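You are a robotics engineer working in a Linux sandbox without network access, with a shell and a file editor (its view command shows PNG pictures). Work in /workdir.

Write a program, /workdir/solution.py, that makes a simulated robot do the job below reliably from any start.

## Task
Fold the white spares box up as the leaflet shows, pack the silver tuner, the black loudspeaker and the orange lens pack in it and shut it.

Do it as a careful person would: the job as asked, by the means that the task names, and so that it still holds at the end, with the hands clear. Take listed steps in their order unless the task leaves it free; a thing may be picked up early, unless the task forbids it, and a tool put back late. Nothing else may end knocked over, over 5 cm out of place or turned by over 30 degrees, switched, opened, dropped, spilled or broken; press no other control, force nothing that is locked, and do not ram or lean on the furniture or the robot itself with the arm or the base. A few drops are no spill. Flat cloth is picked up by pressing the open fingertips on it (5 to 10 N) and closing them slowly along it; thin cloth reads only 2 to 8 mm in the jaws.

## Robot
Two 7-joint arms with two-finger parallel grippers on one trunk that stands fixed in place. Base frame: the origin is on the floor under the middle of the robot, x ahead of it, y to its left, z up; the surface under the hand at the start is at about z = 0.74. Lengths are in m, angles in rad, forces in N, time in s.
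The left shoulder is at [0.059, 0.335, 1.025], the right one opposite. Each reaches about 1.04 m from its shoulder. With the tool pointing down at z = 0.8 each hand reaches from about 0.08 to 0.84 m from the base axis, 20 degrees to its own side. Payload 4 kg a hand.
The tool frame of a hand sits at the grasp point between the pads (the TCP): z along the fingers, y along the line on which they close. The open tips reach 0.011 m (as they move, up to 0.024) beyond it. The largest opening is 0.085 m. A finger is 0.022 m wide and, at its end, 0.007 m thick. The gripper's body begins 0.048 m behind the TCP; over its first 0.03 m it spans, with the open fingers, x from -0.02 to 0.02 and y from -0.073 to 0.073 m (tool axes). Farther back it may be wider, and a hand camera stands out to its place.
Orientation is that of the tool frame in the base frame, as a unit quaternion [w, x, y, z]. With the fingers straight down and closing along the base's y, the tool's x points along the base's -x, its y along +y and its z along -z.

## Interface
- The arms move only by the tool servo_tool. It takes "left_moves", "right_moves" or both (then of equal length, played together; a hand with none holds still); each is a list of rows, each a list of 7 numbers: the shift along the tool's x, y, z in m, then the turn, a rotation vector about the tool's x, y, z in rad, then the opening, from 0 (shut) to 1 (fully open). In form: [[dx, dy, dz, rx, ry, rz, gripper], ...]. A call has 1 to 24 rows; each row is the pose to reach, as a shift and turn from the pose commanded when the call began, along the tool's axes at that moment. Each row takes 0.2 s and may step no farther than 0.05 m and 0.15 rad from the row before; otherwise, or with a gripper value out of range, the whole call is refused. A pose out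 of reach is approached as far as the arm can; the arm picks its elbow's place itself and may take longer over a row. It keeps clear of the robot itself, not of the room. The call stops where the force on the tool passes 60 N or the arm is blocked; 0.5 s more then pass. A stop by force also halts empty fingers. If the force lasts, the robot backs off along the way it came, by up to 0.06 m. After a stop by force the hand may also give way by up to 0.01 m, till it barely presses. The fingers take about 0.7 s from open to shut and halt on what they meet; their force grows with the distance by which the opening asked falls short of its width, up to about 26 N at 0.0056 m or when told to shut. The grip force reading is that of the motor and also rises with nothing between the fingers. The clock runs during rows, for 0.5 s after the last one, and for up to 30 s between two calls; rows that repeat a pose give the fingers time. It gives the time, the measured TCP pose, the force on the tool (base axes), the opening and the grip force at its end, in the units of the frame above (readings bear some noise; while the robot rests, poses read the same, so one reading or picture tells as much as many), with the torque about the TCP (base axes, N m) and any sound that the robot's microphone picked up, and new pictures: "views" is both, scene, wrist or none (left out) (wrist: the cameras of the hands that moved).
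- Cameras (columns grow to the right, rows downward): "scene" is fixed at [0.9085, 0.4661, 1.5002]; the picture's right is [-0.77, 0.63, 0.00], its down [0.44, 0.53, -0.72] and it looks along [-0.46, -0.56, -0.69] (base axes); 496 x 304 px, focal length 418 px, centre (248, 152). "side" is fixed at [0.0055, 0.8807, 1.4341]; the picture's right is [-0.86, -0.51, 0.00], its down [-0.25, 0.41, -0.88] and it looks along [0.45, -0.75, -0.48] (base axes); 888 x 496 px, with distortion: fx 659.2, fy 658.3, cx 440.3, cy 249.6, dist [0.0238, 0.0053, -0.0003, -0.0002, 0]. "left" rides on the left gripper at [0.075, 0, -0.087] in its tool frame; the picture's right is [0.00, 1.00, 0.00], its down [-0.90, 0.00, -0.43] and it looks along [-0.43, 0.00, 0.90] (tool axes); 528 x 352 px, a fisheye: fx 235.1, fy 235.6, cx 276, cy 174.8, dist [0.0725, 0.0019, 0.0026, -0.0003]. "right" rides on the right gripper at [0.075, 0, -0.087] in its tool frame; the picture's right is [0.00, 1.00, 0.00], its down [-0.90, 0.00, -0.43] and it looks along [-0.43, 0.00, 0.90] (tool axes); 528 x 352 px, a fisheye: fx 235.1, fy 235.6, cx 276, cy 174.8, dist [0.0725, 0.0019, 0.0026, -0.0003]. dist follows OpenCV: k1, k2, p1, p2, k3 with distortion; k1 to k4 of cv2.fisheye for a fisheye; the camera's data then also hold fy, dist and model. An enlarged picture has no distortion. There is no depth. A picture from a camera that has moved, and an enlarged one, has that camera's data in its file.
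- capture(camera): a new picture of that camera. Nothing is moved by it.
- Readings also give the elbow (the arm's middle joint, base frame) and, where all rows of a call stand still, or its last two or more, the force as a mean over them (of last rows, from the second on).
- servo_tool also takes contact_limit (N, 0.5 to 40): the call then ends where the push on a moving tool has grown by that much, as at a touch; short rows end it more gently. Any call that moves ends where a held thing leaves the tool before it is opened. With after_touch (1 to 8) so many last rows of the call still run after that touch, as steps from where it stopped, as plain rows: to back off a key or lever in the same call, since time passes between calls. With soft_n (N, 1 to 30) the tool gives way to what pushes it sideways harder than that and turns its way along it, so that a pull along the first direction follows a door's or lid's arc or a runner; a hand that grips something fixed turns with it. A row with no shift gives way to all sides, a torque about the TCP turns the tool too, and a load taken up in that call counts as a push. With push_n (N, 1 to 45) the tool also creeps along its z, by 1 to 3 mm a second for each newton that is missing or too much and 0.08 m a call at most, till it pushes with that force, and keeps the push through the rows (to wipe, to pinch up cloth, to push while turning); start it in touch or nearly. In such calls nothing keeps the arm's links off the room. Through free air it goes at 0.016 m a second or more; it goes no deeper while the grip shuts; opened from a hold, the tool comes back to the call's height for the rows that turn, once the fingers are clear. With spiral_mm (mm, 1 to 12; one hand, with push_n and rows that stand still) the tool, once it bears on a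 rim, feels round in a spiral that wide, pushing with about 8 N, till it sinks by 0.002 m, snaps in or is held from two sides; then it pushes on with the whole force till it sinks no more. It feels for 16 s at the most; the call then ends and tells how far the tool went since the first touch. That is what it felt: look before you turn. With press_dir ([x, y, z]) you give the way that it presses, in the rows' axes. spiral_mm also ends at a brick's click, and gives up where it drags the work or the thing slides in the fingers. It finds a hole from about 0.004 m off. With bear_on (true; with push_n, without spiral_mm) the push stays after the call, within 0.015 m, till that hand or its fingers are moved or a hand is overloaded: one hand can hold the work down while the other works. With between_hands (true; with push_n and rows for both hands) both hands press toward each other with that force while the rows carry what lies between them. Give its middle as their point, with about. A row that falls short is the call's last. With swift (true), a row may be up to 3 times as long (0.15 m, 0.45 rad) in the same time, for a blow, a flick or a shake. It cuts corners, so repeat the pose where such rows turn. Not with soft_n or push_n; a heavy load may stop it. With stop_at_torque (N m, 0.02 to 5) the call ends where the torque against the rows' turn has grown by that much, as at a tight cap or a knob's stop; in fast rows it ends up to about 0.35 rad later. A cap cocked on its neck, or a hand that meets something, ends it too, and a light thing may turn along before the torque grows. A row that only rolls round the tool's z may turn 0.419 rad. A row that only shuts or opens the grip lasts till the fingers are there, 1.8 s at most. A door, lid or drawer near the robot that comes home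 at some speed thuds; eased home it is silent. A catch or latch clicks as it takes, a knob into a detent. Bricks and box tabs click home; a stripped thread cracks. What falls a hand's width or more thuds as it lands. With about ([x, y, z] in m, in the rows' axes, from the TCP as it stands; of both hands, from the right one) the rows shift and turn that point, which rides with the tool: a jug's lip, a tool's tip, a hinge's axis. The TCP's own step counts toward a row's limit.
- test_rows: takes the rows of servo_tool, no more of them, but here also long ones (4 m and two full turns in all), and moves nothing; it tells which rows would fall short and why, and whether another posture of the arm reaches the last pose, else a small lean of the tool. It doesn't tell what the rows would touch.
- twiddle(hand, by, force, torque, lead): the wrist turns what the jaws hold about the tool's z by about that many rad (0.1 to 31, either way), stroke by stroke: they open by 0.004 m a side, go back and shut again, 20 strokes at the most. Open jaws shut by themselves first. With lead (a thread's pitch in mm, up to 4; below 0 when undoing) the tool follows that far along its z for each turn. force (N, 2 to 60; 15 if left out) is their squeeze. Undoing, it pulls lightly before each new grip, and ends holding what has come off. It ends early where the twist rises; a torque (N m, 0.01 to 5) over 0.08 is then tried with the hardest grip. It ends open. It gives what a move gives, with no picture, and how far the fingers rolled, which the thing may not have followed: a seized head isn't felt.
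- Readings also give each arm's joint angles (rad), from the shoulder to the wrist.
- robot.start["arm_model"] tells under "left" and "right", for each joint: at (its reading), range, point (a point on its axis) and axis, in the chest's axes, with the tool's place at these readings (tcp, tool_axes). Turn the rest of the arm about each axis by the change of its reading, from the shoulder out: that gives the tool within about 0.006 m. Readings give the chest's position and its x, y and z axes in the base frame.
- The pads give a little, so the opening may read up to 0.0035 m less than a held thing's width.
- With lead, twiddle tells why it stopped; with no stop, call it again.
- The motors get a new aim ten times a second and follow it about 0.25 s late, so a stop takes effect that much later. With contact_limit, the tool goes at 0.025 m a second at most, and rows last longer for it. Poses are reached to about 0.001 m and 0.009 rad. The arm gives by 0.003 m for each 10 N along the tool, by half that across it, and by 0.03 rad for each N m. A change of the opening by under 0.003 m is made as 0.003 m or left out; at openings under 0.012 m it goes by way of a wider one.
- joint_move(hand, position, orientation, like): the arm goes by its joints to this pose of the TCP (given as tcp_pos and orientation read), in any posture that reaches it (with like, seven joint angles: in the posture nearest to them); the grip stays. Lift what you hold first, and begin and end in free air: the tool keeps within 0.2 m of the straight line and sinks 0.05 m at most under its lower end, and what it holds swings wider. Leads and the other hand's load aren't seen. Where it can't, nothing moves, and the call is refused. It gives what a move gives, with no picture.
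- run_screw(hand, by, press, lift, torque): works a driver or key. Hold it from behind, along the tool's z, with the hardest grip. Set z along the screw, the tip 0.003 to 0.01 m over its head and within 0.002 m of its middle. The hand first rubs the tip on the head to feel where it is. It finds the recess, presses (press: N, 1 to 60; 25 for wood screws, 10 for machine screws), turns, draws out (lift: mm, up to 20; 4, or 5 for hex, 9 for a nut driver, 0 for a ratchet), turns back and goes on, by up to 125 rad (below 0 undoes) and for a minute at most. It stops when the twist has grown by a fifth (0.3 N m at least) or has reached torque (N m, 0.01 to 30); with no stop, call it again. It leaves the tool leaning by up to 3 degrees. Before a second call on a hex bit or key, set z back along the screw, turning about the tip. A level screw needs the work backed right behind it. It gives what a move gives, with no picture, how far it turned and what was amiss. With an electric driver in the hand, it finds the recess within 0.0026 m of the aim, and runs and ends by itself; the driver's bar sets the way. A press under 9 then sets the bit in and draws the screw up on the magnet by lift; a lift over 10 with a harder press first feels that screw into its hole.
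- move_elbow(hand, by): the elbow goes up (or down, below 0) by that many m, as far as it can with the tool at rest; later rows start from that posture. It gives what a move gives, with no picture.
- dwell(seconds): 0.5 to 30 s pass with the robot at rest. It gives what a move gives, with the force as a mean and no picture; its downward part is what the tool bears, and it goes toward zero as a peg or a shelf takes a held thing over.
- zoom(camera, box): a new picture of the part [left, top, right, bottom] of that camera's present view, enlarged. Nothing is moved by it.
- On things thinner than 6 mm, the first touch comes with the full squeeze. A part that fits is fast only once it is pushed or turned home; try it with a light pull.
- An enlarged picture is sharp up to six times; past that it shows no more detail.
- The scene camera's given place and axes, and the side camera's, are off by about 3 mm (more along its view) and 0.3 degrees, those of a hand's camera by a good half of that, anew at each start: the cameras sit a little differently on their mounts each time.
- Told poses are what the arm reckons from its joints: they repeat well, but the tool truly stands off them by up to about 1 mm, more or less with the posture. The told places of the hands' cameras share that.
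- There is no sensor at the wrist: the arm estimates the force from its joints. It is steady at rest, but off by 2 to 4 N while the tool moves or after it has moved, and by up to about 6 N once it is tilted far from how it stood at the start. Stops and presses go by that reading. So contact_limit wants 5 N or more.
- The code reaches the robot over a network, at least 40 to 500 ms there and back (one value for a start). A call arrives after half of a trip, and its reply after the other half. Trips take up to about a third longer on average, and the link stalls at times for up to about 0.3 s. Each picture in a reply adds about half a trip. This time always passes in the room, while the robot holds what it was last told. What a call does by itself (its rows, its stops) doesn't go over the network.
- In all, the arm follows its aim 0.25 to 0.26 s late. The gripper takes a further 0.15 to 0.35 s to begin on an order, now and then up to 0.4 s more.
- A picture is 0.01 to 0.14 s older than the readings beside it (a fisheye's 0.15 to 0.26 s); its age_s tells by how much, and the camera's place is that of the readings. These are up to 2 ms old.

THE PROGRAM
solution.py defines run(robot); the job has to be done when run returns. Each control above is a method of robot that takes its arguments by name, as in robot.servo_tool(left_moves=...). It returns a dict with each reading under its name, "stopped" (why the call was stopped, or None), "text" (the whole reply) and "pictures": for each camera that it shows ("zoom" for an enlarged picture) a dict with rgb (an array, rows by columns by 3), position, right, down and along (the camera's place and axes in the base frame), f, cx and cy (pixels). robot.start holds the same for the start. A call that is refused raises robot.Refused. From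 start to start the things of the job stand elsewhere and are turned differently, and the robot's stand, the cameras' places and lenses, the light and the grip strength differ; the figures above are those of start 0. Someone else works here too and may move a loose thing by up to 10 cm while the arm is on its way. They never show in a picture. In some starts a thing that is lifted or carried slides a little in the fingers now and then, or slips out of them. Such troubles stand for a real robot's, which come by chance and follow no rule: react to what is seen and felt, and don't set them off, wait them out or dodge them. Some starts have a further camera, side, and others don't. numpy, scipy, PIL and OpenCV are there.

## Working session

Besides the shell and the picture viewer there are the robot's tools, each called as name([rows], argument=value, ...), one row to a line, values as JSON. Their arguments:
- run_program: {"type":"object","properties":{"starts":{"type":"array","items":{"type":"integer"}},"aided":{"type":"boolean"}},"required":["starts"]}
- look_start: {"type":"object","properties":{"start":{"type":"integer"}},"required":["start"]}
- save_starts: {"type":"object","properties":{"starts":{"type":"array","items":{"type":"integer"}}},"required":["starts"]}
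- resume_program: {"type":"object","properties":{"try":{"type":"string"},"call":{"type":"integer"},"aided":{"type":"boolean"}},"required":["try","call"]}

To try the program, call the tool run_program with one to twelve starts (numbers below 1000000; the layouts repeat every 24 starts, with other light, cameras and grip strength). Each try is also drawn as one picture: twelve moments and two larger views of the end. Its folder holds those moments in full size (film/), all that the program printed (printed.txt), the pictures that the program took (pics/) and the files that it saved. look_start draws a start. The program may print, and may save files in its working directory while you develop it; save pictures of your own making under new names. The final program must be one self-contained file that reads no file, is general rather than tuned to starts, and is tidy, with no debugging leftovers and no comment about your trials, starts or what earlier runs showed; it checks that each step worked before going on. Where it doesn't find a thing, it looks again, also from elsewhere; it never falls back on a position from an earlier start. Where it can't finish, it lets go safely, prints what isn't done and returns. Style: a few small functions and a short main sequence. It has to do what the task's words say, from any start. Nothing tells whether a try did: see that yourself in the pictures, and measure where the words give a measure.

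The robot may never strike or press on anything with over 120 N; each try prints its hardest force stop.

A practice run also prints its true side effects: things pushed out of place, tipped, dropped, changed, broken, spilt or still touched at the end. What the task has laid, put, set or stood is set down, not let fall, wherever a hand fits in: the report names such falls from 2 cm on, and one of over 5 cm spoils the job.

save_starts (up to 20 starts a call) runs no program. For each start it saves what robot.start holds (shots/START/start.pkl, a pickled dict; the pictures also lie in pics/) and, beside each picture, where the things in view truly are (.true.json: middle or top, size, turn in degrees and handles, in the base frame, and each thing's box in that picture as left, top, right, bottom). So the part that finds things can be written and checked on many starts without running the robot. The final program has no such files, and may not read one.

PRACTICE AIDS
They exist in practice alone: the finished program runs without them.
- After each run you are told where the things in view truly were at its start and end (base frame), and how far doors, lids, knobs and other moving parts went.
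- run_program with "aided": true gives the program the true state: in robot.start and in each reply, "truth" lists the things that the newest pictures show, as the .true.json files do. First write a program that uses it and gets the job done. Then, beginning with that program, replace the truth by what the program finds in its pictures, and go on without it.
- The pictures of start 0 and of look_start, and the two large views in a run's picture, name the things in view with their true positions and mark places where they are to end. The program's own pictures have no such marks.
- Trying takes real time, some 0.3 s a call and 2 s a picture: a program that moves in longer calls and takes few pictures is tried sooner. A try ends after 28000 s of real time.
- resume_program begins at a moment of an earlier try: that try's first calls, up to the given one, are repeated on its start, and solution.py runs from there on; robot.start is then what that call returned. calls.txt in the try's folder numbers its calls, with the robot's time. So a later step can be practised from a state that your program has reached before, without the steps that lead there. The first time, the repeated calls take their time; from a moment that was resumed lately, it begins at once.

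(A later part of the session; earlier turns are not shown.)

run_program(starts=[59,60,61,62,63,64], aided=false)

```text
start 59: the program ran to its end; ended at 609 s after 317 calls; force stops 1, the hardest at 60 N; side effects: none; picture: runs/124_start59/film.png
truly, at the start (base frame, m): white spares box middle [0.597, -0.199, 0.741], turned 153.0 degrees; silver tuner middle [0.461, 0.089, 0.748], turned 172.0 degrees; white spares box inside top [0.596, -0.201, 0.743], turned 153.0 degrees; black loudspeaker middle [0.533, 0.168, 0.749], turned -44.0 degrees; orange lens pack middle [0.799, 0.075, 0.75], turned 159.0 degrees; white spares box right back ear middle [0.449, -0.242, 0.741], turned to 0.0 degrees (shut 90.0, open 0.0); white spares box right side middle [0.498, -0.148, 0.741], turned to 0.0 degrees (shut 90.0, open 0.0); white spares box back wall middle [0.548, -0.294, 0.741], turned to -0.0 degrees (shut 90.0, open 0.0); white spares box right lid wing middle [0.41, -0.34, 0.741], turned to 0.0 degrees (shut 90.0, open 0.0); white spares box lid middle [0.501, -0.383, 0.741], turned to 0.0 degrees (shut 90.0, open 0.0); white spares box right front ear middle [0.547, -0.053, 0.741], turned to -0.0 degrees (shut 90.0, open 0.0); white spares box front wall middle [0.645, -0.105, 0.741], turned to -0.0 degrees (shut 90.0, open 0.0); black panel frame middle [0.516, 0.365, 0.744], turned -90.0 degrees; white spares box left back ear middle [0.647, -0.344, 0.741], turned to 0.0 degrees (shut 90.0, open 0.0); white spares box left side middle [0.695, -0.25, 0.741], turned to 0.0 degrees (shut 90.0, open 0.0); white spares box wall top middle [0.658, -0.08, 0.741], turned to -0.0 degrees (shut 90.0, open 0.0)
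truly, at the end (base frame, m): white spares box middle [0.553, -0.056, 0.741], turned 180.0 degrees; silver tuner middle [0.586, -0.039, 0.751], turned 180.0 degrees; white spares box inside top [0.553, -0.058, 0.743], turned 180.0 degrees; black loudspeaker middle [0.554, -0.097, 0.752], turned 0.0 degrees; orange lens pack middle [0.517, -0.039, 0.753], turned 180.0 degrees; white spares box right back ear middle [0.494, -0.134, 0.766], turned to 89.4 degrees (shut 90.0, open 0.0); white spares box wall top middle [0.554, 0.022, 0.79], turned to 91.6 degrees (shut 90.0, open 0.0); black panel frame middle [0.516, 0.365, 0.744], turned -90.0 degrees; white spares box back wall middle [0.553, -0.139, 0.766], turned to 87.6 degrees (shut 90.0, open 0.0); white spares box front wall middle [0.554, 0.026, 0.766], turned to 89.4 degrees (shut 90.0, open 0.0); white spares box right lid wing middle [0.474, -0.06, 0.769], turned to 97.6 degrees (shut 90.0, open 0.0); white spares box inner wall middle [0.554, 0.019, 0.766], turned to 87.6 degrees (shut 90.0, open 0.0); small diffuser middle [0.696, 0.355, 0.761], turned -90.0 degrees; white spares box left front ear middle [0.611, 0.022, 0.766], turned to 89.6 degrees (shut 90.0, open 0.0); white spares box lid middle [0.553, -0.063, 0.788], turned to 94.1 degrees (shut 90.0, open 0.0); white spares box lid flap middle [0.554, 0.014, 0.766], turned to 85.6 degrees (shut 90.0, open 0.0)
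truly, parts that move: white spares box right back ear turns from 90 (shut) to 0 (open) degrees: 0 at the start, -77.6 to 165.7 on the way, 89.4 at the end; white spares box right side turns from 90 (shut) to 0 (open) degrees: 0 at the start, 0 to 160.7 on the way, 89.5 at the end; white spares box back wall turns from 90 (shut) to 0 (open) degrees: -0 at the start, -2.1 to 90.5 on the way, 87.6 at the end; white spares box right lid wing turns from 90 (shut) to 0 (open) degrees: 0 at the start, 0 to 167.5 on the way, 97.6 at the end; white spares box lid turns from 90 (shut) to 0 (open) degrees: 0 at the start, -1 to 94.1 on the way, 94.1 at the end; white spares box right front ear turns from 90 (shut) to 0 (open) degrees: -0 at the start, -77.7 to 164.5 on the way, 89.6 at the end; white spares box front wall turns from 90 (shut) to 0 (open) degrees: -0 at the start, -0 to 90.6 on the way, 89.4 at the end; white spares box left back ear turns from 90 (shut) to 0 (open) degrees: 0 at the start, -78.8 to 170 on the way, 89.4 at the end
raise_sides: stopped in row 5 (left hand): the force on the tool passed its limit at 60 N (the readings are from after the stop); the commanded pose is now the measured one
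The box is folded, packed and shut.

start 60: the program ran to its end; ended at 523 s after 276 calls; force stops 0; side effects: none; picture: runs/124_start60/film.png
truly, at the start (base frame, m): white spares box middle [0.489, -0.119, 0.741], turned 174.0 degrees; silver tuner middle [0.489, 0.126, 0.748], turned -63.0 degrees; white spares box inside top [0.489, -0.121, 0.743], turned 174.0 degrees; black loudspeaker middle [0.386, 0.191, 0.749], turned -32.0 degrees; orange lens pack middle [0.58, 0.196, 0.75], turned -175.0 degrees; small diffuser middle [0.596, 0.405, 0.761], turned -90.0 degrees; white spares box back wall middle [0.478, -0.225, 0.741], turned to -0.0 degrees (shut 90.0, open 0.0); white spares box left side middle [0.6, -0.131, 0.741], turned to 0.0 degrees (shut 90.0, open 0.0); plate rest middle [0.596, 0.405, 0.75], turned -90.0 degrees; white spares box left back ear middle [0.589, -0.236, 0.741], turned to 0.0 degrees (shut 90.0, open 0.0); white spares box right side middle [0.379, -0.107, 0.741], turned to 0.0 degrees (shut 90.0, open 0.0); white spares box front wall middle [0.501, -0.013, 0.741], turned to -0.0 degrees (shut 90.0, open 0.0); white spares box right back ear middle [0.368, -0.212, 0.741], turned to 0.0 degrees (shut 90.0, open 0.0); black panel frame middle [0.416, 0.415, 0.744], turned -90.0 degrees; white spares box lid middle [0.467, -0.325, 0.741], turned to 0.0 degrees (shut 90.0, open 0.0); white spares box left front ear middle [0.611, -0.024, 0.741], turned to -0.0 degrees (shut 90.0, open 0.0)
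truly, at the end (base frame, m): white spares box middle [0.455, -0.017, 0.741], turned 180.0 degrees; silver tuner middle [0.497, 0.001, 0.751], turned 0.0 degrees; white spares box inside top [0.455, -0.019, 0.743], turned 180.0 degrees; black loudspeaker middle [0.456, -0.057, 0.752], turned 0.0 degrees; orange lens pack middle [0.42, 0.001, 0.753], turned 179.0 degrees; white spares box right back ear middle [0.396, -0.095, 0.766], turned to 89.4 degrees (shut 90.0, open 0.0); white spares box back wall middle [0.455, -0.1, 0.766], turned to 87.6 degrees (shut 90.0, open 0.0); white spares box wall top middle [0.456, 0.062, 0.791], turned to 89.8 degrees (shut 90.0, open 0.0); white spares box lid middle [0.455, -0.024, 0.788], turned to 94.2 degrees (shut 90.0, open 0.0); black panel frame middle [0.416, 0.415, 0.744], turned -90.0 degrees; white spares box left back ear middle [0.514, -0.096, 0.766], turned to 89.4 degrees (shut 90.0, open 0.0); white spares box front wall middle [0.456, 0.065, 0.766], turned to 89.4 degrees (shut 90.0, open 0.0); white spares box inner wall middle [0.456, 0.058, 0.766], turned to 89.4 degrees (shut 90.0, open 0.0); white spares box right lid wing middle [0.376, -0.021, 0.769], turned to 98.2 degrees (shut 90.0, open 0.0); white spares box right front ear middle [0.398, 0.062, 0.766], turned to 89.6 degrees (shut 90.0, open 0.0); white spares box left front ear middle [0.513, 0.061, 0.766], turned to 89.6 degrees (shut 90.0, open 0.0)
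truly, parts that move: white spares box back wall turns from 90 (shut) to 0 (open) degrees: -0 at the start, -2.2 to 90.5 on the way, 87.6 at the end; white spares box left side turns from 90 (shut) to 0 (open) degrees: 0 at the start, 0 to 161.3 on the way, 89.5 at the end; white spares box left back ear turns from 90 (shut) to 0 (open) degrees: 0 at the start, -78.9 to 166.2 on the way, 89.4 at the end; white spares box right side turns from 90 (shut) to 0 (open) degrees: 0 at the start, 0 to 160.8 on the way, 89.5 at the end; white spares box front wall turns from 90 (shut) to 0 (open) degrees: -0 at the start, -0.2 to 90.6 on the way, 89.4 at the end; white spares box right back ear turns from 90 (shut) to 0 (open) degrees: 0 at the start, -77.8 to 169 on the way, 89.4 at the end; white spares box lid turns from 90 (shut) to 0 (open) degrees: 0 at the start, -1 to 94.2 on the way, 94.2 at the end; white spares box left front ear turns from 90 (shut) to 0 (open) degrees: -0 at the start, -78.8 to 168.4 on the way, 89.6 at the end
The box is folded, packed and shut.

start 61: the program ran to its end; ended at 569 s after 266 calls; force stops 0; side effects: none; picture: runs/124_start61/film.png
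truly, at the start (base frame, m): white spares box middle [0.569, -0.141, 0.741], turned 162.0 degrees; silver tuner middle [0.455, 0.192, 0.748], turned 178.0 degrees; white spares box inside top [0.568, -0.143, 0.743], turned 162.0 degrees; black loudspeaker middle [0.587, 0.14, 0.749], turned -103.0 degrees; orange lens pack middle [0.704, 0.178, 0.75], turned -61.0 degrees; white spares box right front ear middle [0.496, -0.005, 0.741], turned to -0.0 degrees (shut 90.0, open 0.0); white spares box inner wall middle [0.618, 0.013, 0.741], turned to 0.0 degrees (shut 90.0, open 0.0); white spares box right side middle [0.463, -0.107, 0.741], turned to 0.0 degrees (shut 90.0, open 0.0); white spares box wall top middle [0.609, -0.013, 0.741], turned to -0.0 degrees (shut 90.0, open 0.0); white spares box right back ear middle [0.431, -0.208, 0.741], turned to 0.0 degrees (shut 90.0, open 0.0); black panel frame middle [0.466, 0.415, 0.744], turned -90.0 degrees; white spares box front wall middle [0.601, -0.04, 0.741], turned to -0.0 degrees (shut 90.0, open 0.0); small diffuser middle [0.646, 0.405, 0.761], turned -90.0 degrees; white spares box back wall middle [0.537, -0.242, 0.741], turned to -0.0 degrees (shut 90.0, open 0.0); white spares box right lid wing middle [0.409, -0.311, 0.741], turned to 0.0 degrees (shut 90.0, open 0.0); white spares box lid middle [0.506, -0.338, 0.741], turned to 0.0 degrees (shut 90.0, open 0.0)
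truly, at the end (base frame, m): white spares box middle [0.502, -0.011, 0.741], turned 180.0 degrees; silver tuner middle [0.534, 0.008, 0.751], turned 180.0 degrees; white spares box inside top [0.502, -0.013, 0.743], turned 180.0 degrees; black loudspeaker middle [0.499, -0.05, 0.752], turned 179.0 degrees; orange lens pack middle [0.461, 0.009, 0.753], turned 0.0 degrees; white spares box right back ear middle [0.443, -0.089, 0.766], turned to 89.4 degrees (shut 90.0, open 0.0); white spares box back wall middle [0.502, -0.094, 0.766], turned to 87.6 degrees (shut 90.0, open 0.0); white spares box wall top middle [0.503, 0.068, 0.79], turned to 92.8 degrees (shut 90.0, open 0.0); black panel frame middle [0.466, 0.415, 0.744], turned -90.0 degrees; white spares box lid middle [0.502, -0.018, 0.787], turned to 94.7 degrees (shut 90.0, open 0.0); white spares box left back ear middle [0.562, -0.089, 0.766], turned to 89.4 degrees (shut 90.0, open 0.0); white spares box front wall middle [0.503, 0.071, 0.766], turned to 89.4 degrees (shut 90.0, open 0.0); white spares box inner wall middle [0.503, 0.064, 0.766], turned to 86.4 degrees (shut 90.0, open 0.0); white spares box left front ear middle [0.56, 0.067, 0.766], turned to 89.6 degrees (shut 90.0, open 0.0); white spares box right front ear middle [0.445, 0.068, 0.766], turned to 89.6 degrees (shut 90.0, open 0.0); white spares box lid flap middle [0.503, 0.059, 0.764], turned to 84.9 degrees (shut 90.0, open 0.0)
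truly, parts that move: white spares box right front ear turns from 90 (shut) to 0 (open) degrees: -0 at the start, -78 to 169.7 on the way, 89.6 at the end; white spares box inner wall turns from 90 (shut) to 0 (open) degrees: 0 at the start, 0 to 109.1 on the way, 86.4 at the end; white spares box right side turns from 90 (shut) to 0 (open) degrees: 0 at the start, 0 to 160.8 on the way, 90 at the end; white spares box wall top turns from 90 (shut) to 0 (open) degrees: -0 at the start, -0 to 97.4 on the way, 92.8 at the end; white spares box right back ear turns from 90 (shut) to 0 (open) degrees: 0 at the start, -78 to 167.9 on the way, 89.4 at the end; white spares box front wall turns from 90 (shut) to 0 (open) degrees: -0 at the start, -0 to 90.6 on the way, 89.4 at the end; white spares box back wall turns from 90 (shut) to 0 (open) degrees: -0 at the start, -2.1 to 90.5 on the way, 87.6 at the end; white spares box right lid wing turns from 90 (shut) to 0 (open) degrees: 0 at the start, 0 to 167.2 on the way, 97.2 at the end
The box is folded, packed and shut.

start 62: the program ran to its end; ended at 575 s after 297 calls; force stops 0; side effects: none; picture: runs/124_start62/film.png
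truly, at the start (base frame, m): white spares box middle [0.6, -0.157, 0.741], turned -178.0 degrees; silver tuner middle [0.685, 0.132, 0.748], turned -36.0 degrees; white spares box inside top [0.6, -0.159, 0.743], turned -178.0 degrees; black loudspeaker middle [0.603, 0.225, 0.749], turned 48.0 degrees; orange lens pack middle [0.852, 0.101, 0.75], turned 76.0 degrees; white spares box right back ear middle [0.492, -0.266, 0.741], turned to 0.0 degrees (shut 90.0, open 0.0); white spares box right side middle [0.489, -0.16, 0.741], turned to 0.0 degrees (shut 90.0, open 0.0); white spares box back wall middle [0.603, -0.263, 0.741], turned to -0.0 degrees (shut 90.0, open 0.0); white spares box right lid wing middle [0.505, -0.37, 0.741], turned to 0.0 degrees (shut 90.0, open 0.0); black panel frame middle [0.566, 0.415, 0.744], turned -90.0 degrees; white spares box lid middle [0.606, -0.364, 0.741], turned to 0.0 degrees (shut 90.0, open 0.0); white spares box right front ear middle [0.486, -0.053, 0.741], turned to -0.0 degrees (shut 90.0, open 0.0); white spares box front wall middle [0.597, -0.051, 0.741], turned to -0.0 degrees (shut 90.0, open 0.0); white spares box left back ear middle [0.714, -0.26, 0.741], turned to 0.0 degrees (shut 90.0, open 0.0); white spares box inner wall middle [0.595, 0.004, 0.741], turned to 0.0 degrees (shut 90.0, open 0.0); white spares box lid flap middle [0.608, -0.461, 0.741], turned to 0.0 degrees (shut 90.0, open 0.0)
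truly, at the end (base frame, m): white spares box middle [0.542, -0.011, 0.741], turned -178.0 degrees; silver tuner middle [0.578, 0.011, 0.751], turned 2.0 degrees; white spares box inside top [0.542, -0.012, 0.743], turned -178.0 degrees; black loudspeaker middle [0.541, -0.048, 0.752], turned 2.0 degrees; orange lens pack middle [0.5, 0.007, 0.753], turned 0.0 degrees; white spares box right back ear middle [0.485, -0.091, 0.766], turned to 89.5 degrees (shut 90.0, open 0.0); white spares box wall top middle [0.54, 0.068, 0.79], turned to 91.0 degrees (shut 90.0, open 0.0); white spares box back wall middle [0.544, -0.093, 0.766], turned to 88.3 degrees (shut 90.0, open 0.0); black panel frame middle [0.566, 0.415, 0.744], turned -90.0 degrees; white spares box front wall middle [0.539, 0.071, 0.766], turned to 89.4 degrees (shut 90.0, open 0.0); white spares box inner wall middle [0.54, 0.064, 0.766], turned to 88.2 degrees (shut 90.0, open 0.0); white spares box right lid wing middle [0.462, -0.017, 0.769], turned to 96.4 degrees (shut 90.0, open 0.0); white spares box left front ear middle [0.597, 0.069, 0.766], turned to 89.6 degrees (shut 90.0, open 0.0); white spares box lid middle [0.542, -0.017, 0.788], turned to 93.7 degrees (shut 90.0, open 0.0); white spares box lid flap middle [0.54, 0.06, 0.765], turned to 86.2 degrees (shut 90.0, open 0.0); white spares box right front ear middle [0.482, 0.066, 0.766], turned to 89.6 degrees (shut 90.0, open 0.0)
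truly, parts that move: white spares box right back ear turns from 90 (shut) to 0 (open) degrees: 0 at the start, -77.5 to 164.4 on the way, 89.5 at the end; white spares box right side turns from 90 (shut) to 0 (open) degrees: 0 at the start, -0.2 to 160.7 on the way, 89.5 at the end; white spares box back wall turns from 90 (shut) to 0 (open) degrees: -0 at the start, -2.2 to 90.5 on the way, 88.3 at the end; white spares box right lid wing turns from 90 (shut) to 0 (open) degrees: 0 at the start, -0.1 to 166.3 on the way, 96.4 at the end; white spares box lid turns from 90 (shut) to 0 (open) degrees: 0 at the start, -1.2 to 93.7 on the way, 93.7 at the end; white spares box right front ear turns from 90 (shut) to 0 (open) degrees: -0 at the start, -77.5 to 167.4 on the way, 89.6 at the end; white spares box front wall turns from 90 (shut) to 0 (open) degrees: -0 at the start, -0 to 90.6 on the way, 89.4 at the end; white spares box left back ear turns from 90 (shut) to 0 (open) degrees: 0 at the start, -78.7 to 171.1 on the way, 89.5 at the end
The box is folded, packed and shut.

start 63: the program ran to its end; ended at 557 s after 292 calls; force stops 0; side effects: none; picture: runs/124_start63/film.png
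truly, at the start (base frame, m): white spares box middle [0.481, -0.183, 0.741], turned -179.0 degrees; silver tuner middle [0.729, -0.017, 0.748], turned -84.0 degrees; white spares box inside top [0.481, -0.184, 0.743], turned -179.0 degrees; black loudspeaker middle [0.443, 0.066, 0.749], turned 107.0 degrees; orange lens pack middle [0.63, 0.024, 0.75], turned 16.0 degrees; white spares box inner wall middle [0.479, -0.021, 0.741], turned to 0.0 degrees (shut 90.0, open 0.0); small diffuser middle [0.646, 0.255, 0.761], turned -90.0 degrees; black panel frame middle [0.466, 0.265, 0.744], turned -90.0 degrees; white spares box wall top middle [0.479, -0.048, 0.741], turned to -0.0 degrees (shut 90.0, open 0.0); white spares box back wall middle [0.483, -0.289, 0.741], turned to -0.0 degrees (shut 90.0, open 0.0); white spares box front wall middle [0.48, -0.076, 0.741], turned to -0.0 degrees (shut 90.0, open 0.0); white spares box left front ear middle [0.591, -0.074, 0.741], turned to -0.0 degrees (shut 90.0, open 0.0); white spares box left back ear middle [0.594, -0.287, 0.741], turned to 0.0 degrees (shut 90.0, open 0.0); white spares box lid middle [0.484, -0.39, 0.741], turned to 0.0 degrees (shut 90.0, open 0.0); white spares box left side middle [0.592, -0.181, 0.741], turned to 0.0 degrees (shut 90.0, open 0.0); white spares box right back ear middle [0.372, -0.29, 0.741], turned to 0.0 degrees (shut 90.0, open 0.0)
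truly, at the end (base frame, m): white spares box middle [0.501, -0.073, 0.741], turned 179.0 degrees; silver tuner middle [0.542, -0.055, 0.751], turned -1.0 degrees; white spares box inside top [0.501, -0.074, 0.743], turned 179.0 degrees; black loudspeaker middle [0.502, -0.113, 0.752], turned 180.0 degrees; orange lens pack middle [0.465, -0.054, 0.753], turned -1.0 degrees; black panel frame middle [0.466, 0.265, 0.744], turned -90.0 degrees; white spares box right back ear middle [0.441, -0.15, 0.766], turned to 89.5 degrees (shut 90.0, open 0.0); small diffuser middle [0.646, 0.255, 0.761], turned -90.0 degrees; white spares box back wall middle [0.5, -0.155, 0.766], turned to 87.6 degrees (shut 90.0, open 0.0); white spares box wall top middle [0.502, 0.006, 0.791], turned to 88.6 degrees (shut 90.0, open 0.0); white spares box lid middle [0.501, -0.08, 0.788], turned to 94.2 degrees (shut 90.0, open 0.0); white spares box left back ear middle [0.559, -0.152, 0.766], turned to 89.5 degrees (shut 90.0, open 0.0); white spares box front wall middle [0.502, 0.009, 0.766], turned to 89.4 degrees (shut 90.0, open 0.0); white spares box inner wall middle [0.502, 0.002, 0.767], turned to 90.6 degrees (shut 90.0, open 0.0); white spares box left front ear middle [0.559, 0.005, 0.766], turned to 89.6 degrees (shut 90.0, open 0.0); white spares box lid flap middle [0.502, -0.002, 0.766], turned to 85.5 degrees (shut 90.0, open 0.0)
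truly, parts that move: white spares box inner wall turns from 90 (shut) to 0 (open) degrees: 0 at the start, 0 to 133.2 on the way, 90.6 at the end; white spares box wall top turns from 90 (shut) to 0 (open) degrees: -0 at the start, -0 to 92.1 on the way, 88.6 at the end; white spares box back wall turns from 90 (shut) to 0 (open) degrees: -0 at the start, -2.2 to 90.5 on the way, 87.6 at the end; white spares box front wall turns from 90 (shut) to 0 (open) degrees: -0 at the start, -0.1 to 90.6 on the way, 89.4 at the end; white spares box left front ear turns from 90 (shut) to 0 (open) degrees: -0 at the start, -78.9 to 171.2 on the way, 89.6 at the end; white spares box left back ear turns from 90 (shut) to 0 (open) degrees: 0 at the start, -78.9 to 169.7 on the way, 89.5 at the end; white spares box lid turns from 90 (shut) to 0 (open) degrees: 0 at the start, -1 to 94.2 on the way, 94.2 at the end; white spares box left side turns from 90 (shut) to 0 (open) degrees: 0 at the start, 0 to 161.4 on the way, 89.3 at the end
The box is folded, packed and shut.

start 64: the program ran to its end; ended at 675 s after 340 calls; force stops 0; side effects: none; picture: runs/124_start64/film.png
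truly, at the start (base frame, m): white spares box middle [0.59, -0.095, 0.741], turned 156.0 degrees; silver tuner middle [0.728, 0.106, 0.748], turned -11.0 degrees; white spares box inside top [0.589, -0.096, 0.743], turned 156.0 degrees; black loudspeaker middle [0.589, 0.147, 0.749], turned 180.0 degrees; orange lens pack middle [0.866, 0.017, 0.75], turned -45.0 degrees; white spares box back wall middle [0.547, -0.192, 0.741], turned to -0.0 degrees (shut 90.0, open 0.0); white spares box right back ear middle [0.446, -0.146, 0.741], turned to 0.0 degrees (shut 90.0, open 0.0); black panel frame middle [0.566, 0.315, 0.744], turned -90.0 degrees; white spares box lid middle [0.506, -0.284, 0.741], turned to -0.0 degrees (shut 90.0, open 0.0); white spares box right side middle [0.488, -0.05, 0.741], turned to 0.0 degrees (shut 90.0, open 0.0); white spares box right lid wing middle [0.412, -0.246, 0.741], turned to 0.0 degrees (shut 90.0, open 0.0); white spares box left back ear middle [0.648, -0.237, 0.741], turned to 0.0 degrees (shut 90.0, open 0.0); white spares box left lid wing middle [0.597, -0.328, 0.741], turned to 0.0 degrees (shut 90.0, open 0.0); white spares box left side middle [0.692, -0.14, 0.741], turned to 0.0 degrees (shut 90.0, open 0.0); white spares box right front ear middle [0.532, 0.048, 0.741], turned to -0.0 degrees (shut 90.0, open 0.0); white spares box front wall middle [0.633, 0.002, 0.741], turned to -0.0 degrees (shut 90.0, open 0.0)
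truly, at the end (base frame, m): white spares box middle [0.545, -0.01, 0.741], turned -179.0 degrees; silver tuner middle [0.586, 0.012, 0.751], turned 1.0 degrees; white spares box inside top [0.545, -0.012, 0.743], turned -179.0 degrees; black loudspeaker middle [0.546, -0.047, 0.752], turned -179.0 degrees; orange lens pack middle [0.507, 0.011, 0.753], turned 1.0 degrees; black panel frame middle [0.566, 0.315, 0.744], turned -90.0 degrees; white spares box right back ear middle [0.486, -0.089, 0.766], turned to 89.4 degrees (shut 90.0, open 0.0); white spares box wall top middle [0.543, 0.069, 0.79], turned to 92.8 degrees (shut 90.0, open 0.0); white spares box back wall middle [0.546, -0.092, 0.766], turned to 87.6 degrees (shut 90.0, open 0.0); white spares box front wall middle [0.543, 0.072, 0.766], turned to 89.4 degrees (shut 90.0, open 0.0); white spares box right lid wing middle [0.465, -0.015, 0.769], turned to 96.6 degrees (shut 90.0, open 0.0); white spares box inner wall middle [0.544, 0.065, 0.766], turned to 86.4 degrees (shut 90.0, open 0.0); white spares box lid middle [0.545, -0.017, 0.788], turned to 94.3 degrees (shut 90.0, open 0.0); white spares box left front ear middle [0.601, 0.069, 0.766], turned to 89.6 degrees (shut 90.0, open 0.0); white spares box right front ear middle [0.486, 0.068, 0.766], turned to 89.6 degrees (shut 90.0, open 0.0); white spares box right side middle [0.458, -0.011, 0.766], turned to 89.8 degrees (shut 90.0, open 0.0)
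truly, parts that move: white spares box back wall turns from 90 (shut) to 0 (open) degrees: -0 at the start, -2.1 to 90.5 on the way, 87.6 at the end; white spares box right back ear turns from 90 (shut) to 0 (open) degrees: 0 at the start, -74.7 to 166.5 on the way, 89.4 at the end; white spares box lid turns from 90 (shut) to 0 (open) degrees: -0 at the start, -1.4 to 94.3 on the way, 94.3 at the end; white spares box right side turns from 90 (shut) to 0 (open) degrees: 0 at the start, -0.2 to 160.4 on the way, 89.8 at the end; white spares box right lid wing turns from 90 (shut) to 0 (open) degrees: 0 at the start, -0.2 to 166.8 on the way, 96.6 at the end; white spares box left back ear turns from 90 (shut) to 0 (open) degrees: 0 at the start, -78.9 to 171.4 on the way, 89.4 at the end; white spares box left lid wing turns from 90 (shut) to 0 (open) degrees: 0 at the start, 0 to 170 on the way, 99.9 at the end; white spares box left side turns from 90 (shut) to 0 (open) degrees: 0 at the start, 0 to 161.2 on the way, 89.7 at the end
carry: nothing is in the jaws
The box is folded, packed and shut.
```

View /workdir/runs/124_start59/film.png

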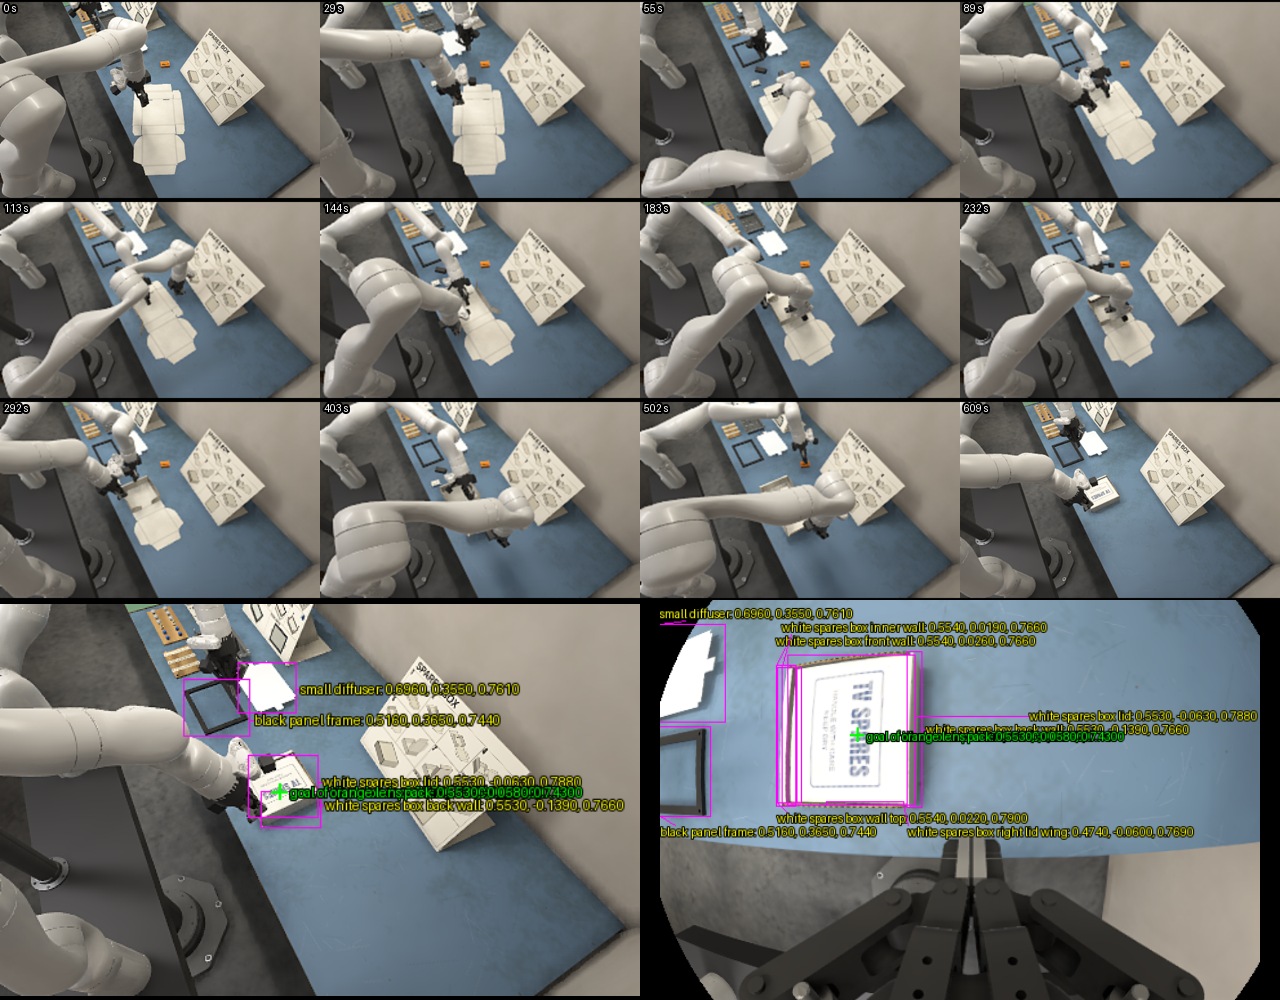

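```bash
cd /workdir; cp solution.py solution_124.py; ls runs/124_start59 runs/124_start59/film
```

```text
runs/124_start59:
calls.txt
film
film.png
pics
printed.txt
solution.py

runs/124_start59/film:
00_0s.png
01_29s.png
02_55s.png
03_89s.png
04_113s.png
05_144s.png
06_183s.png
07_232s.png
08_292s.png
09_403s.png
10_502s.png
11_609s.png
```

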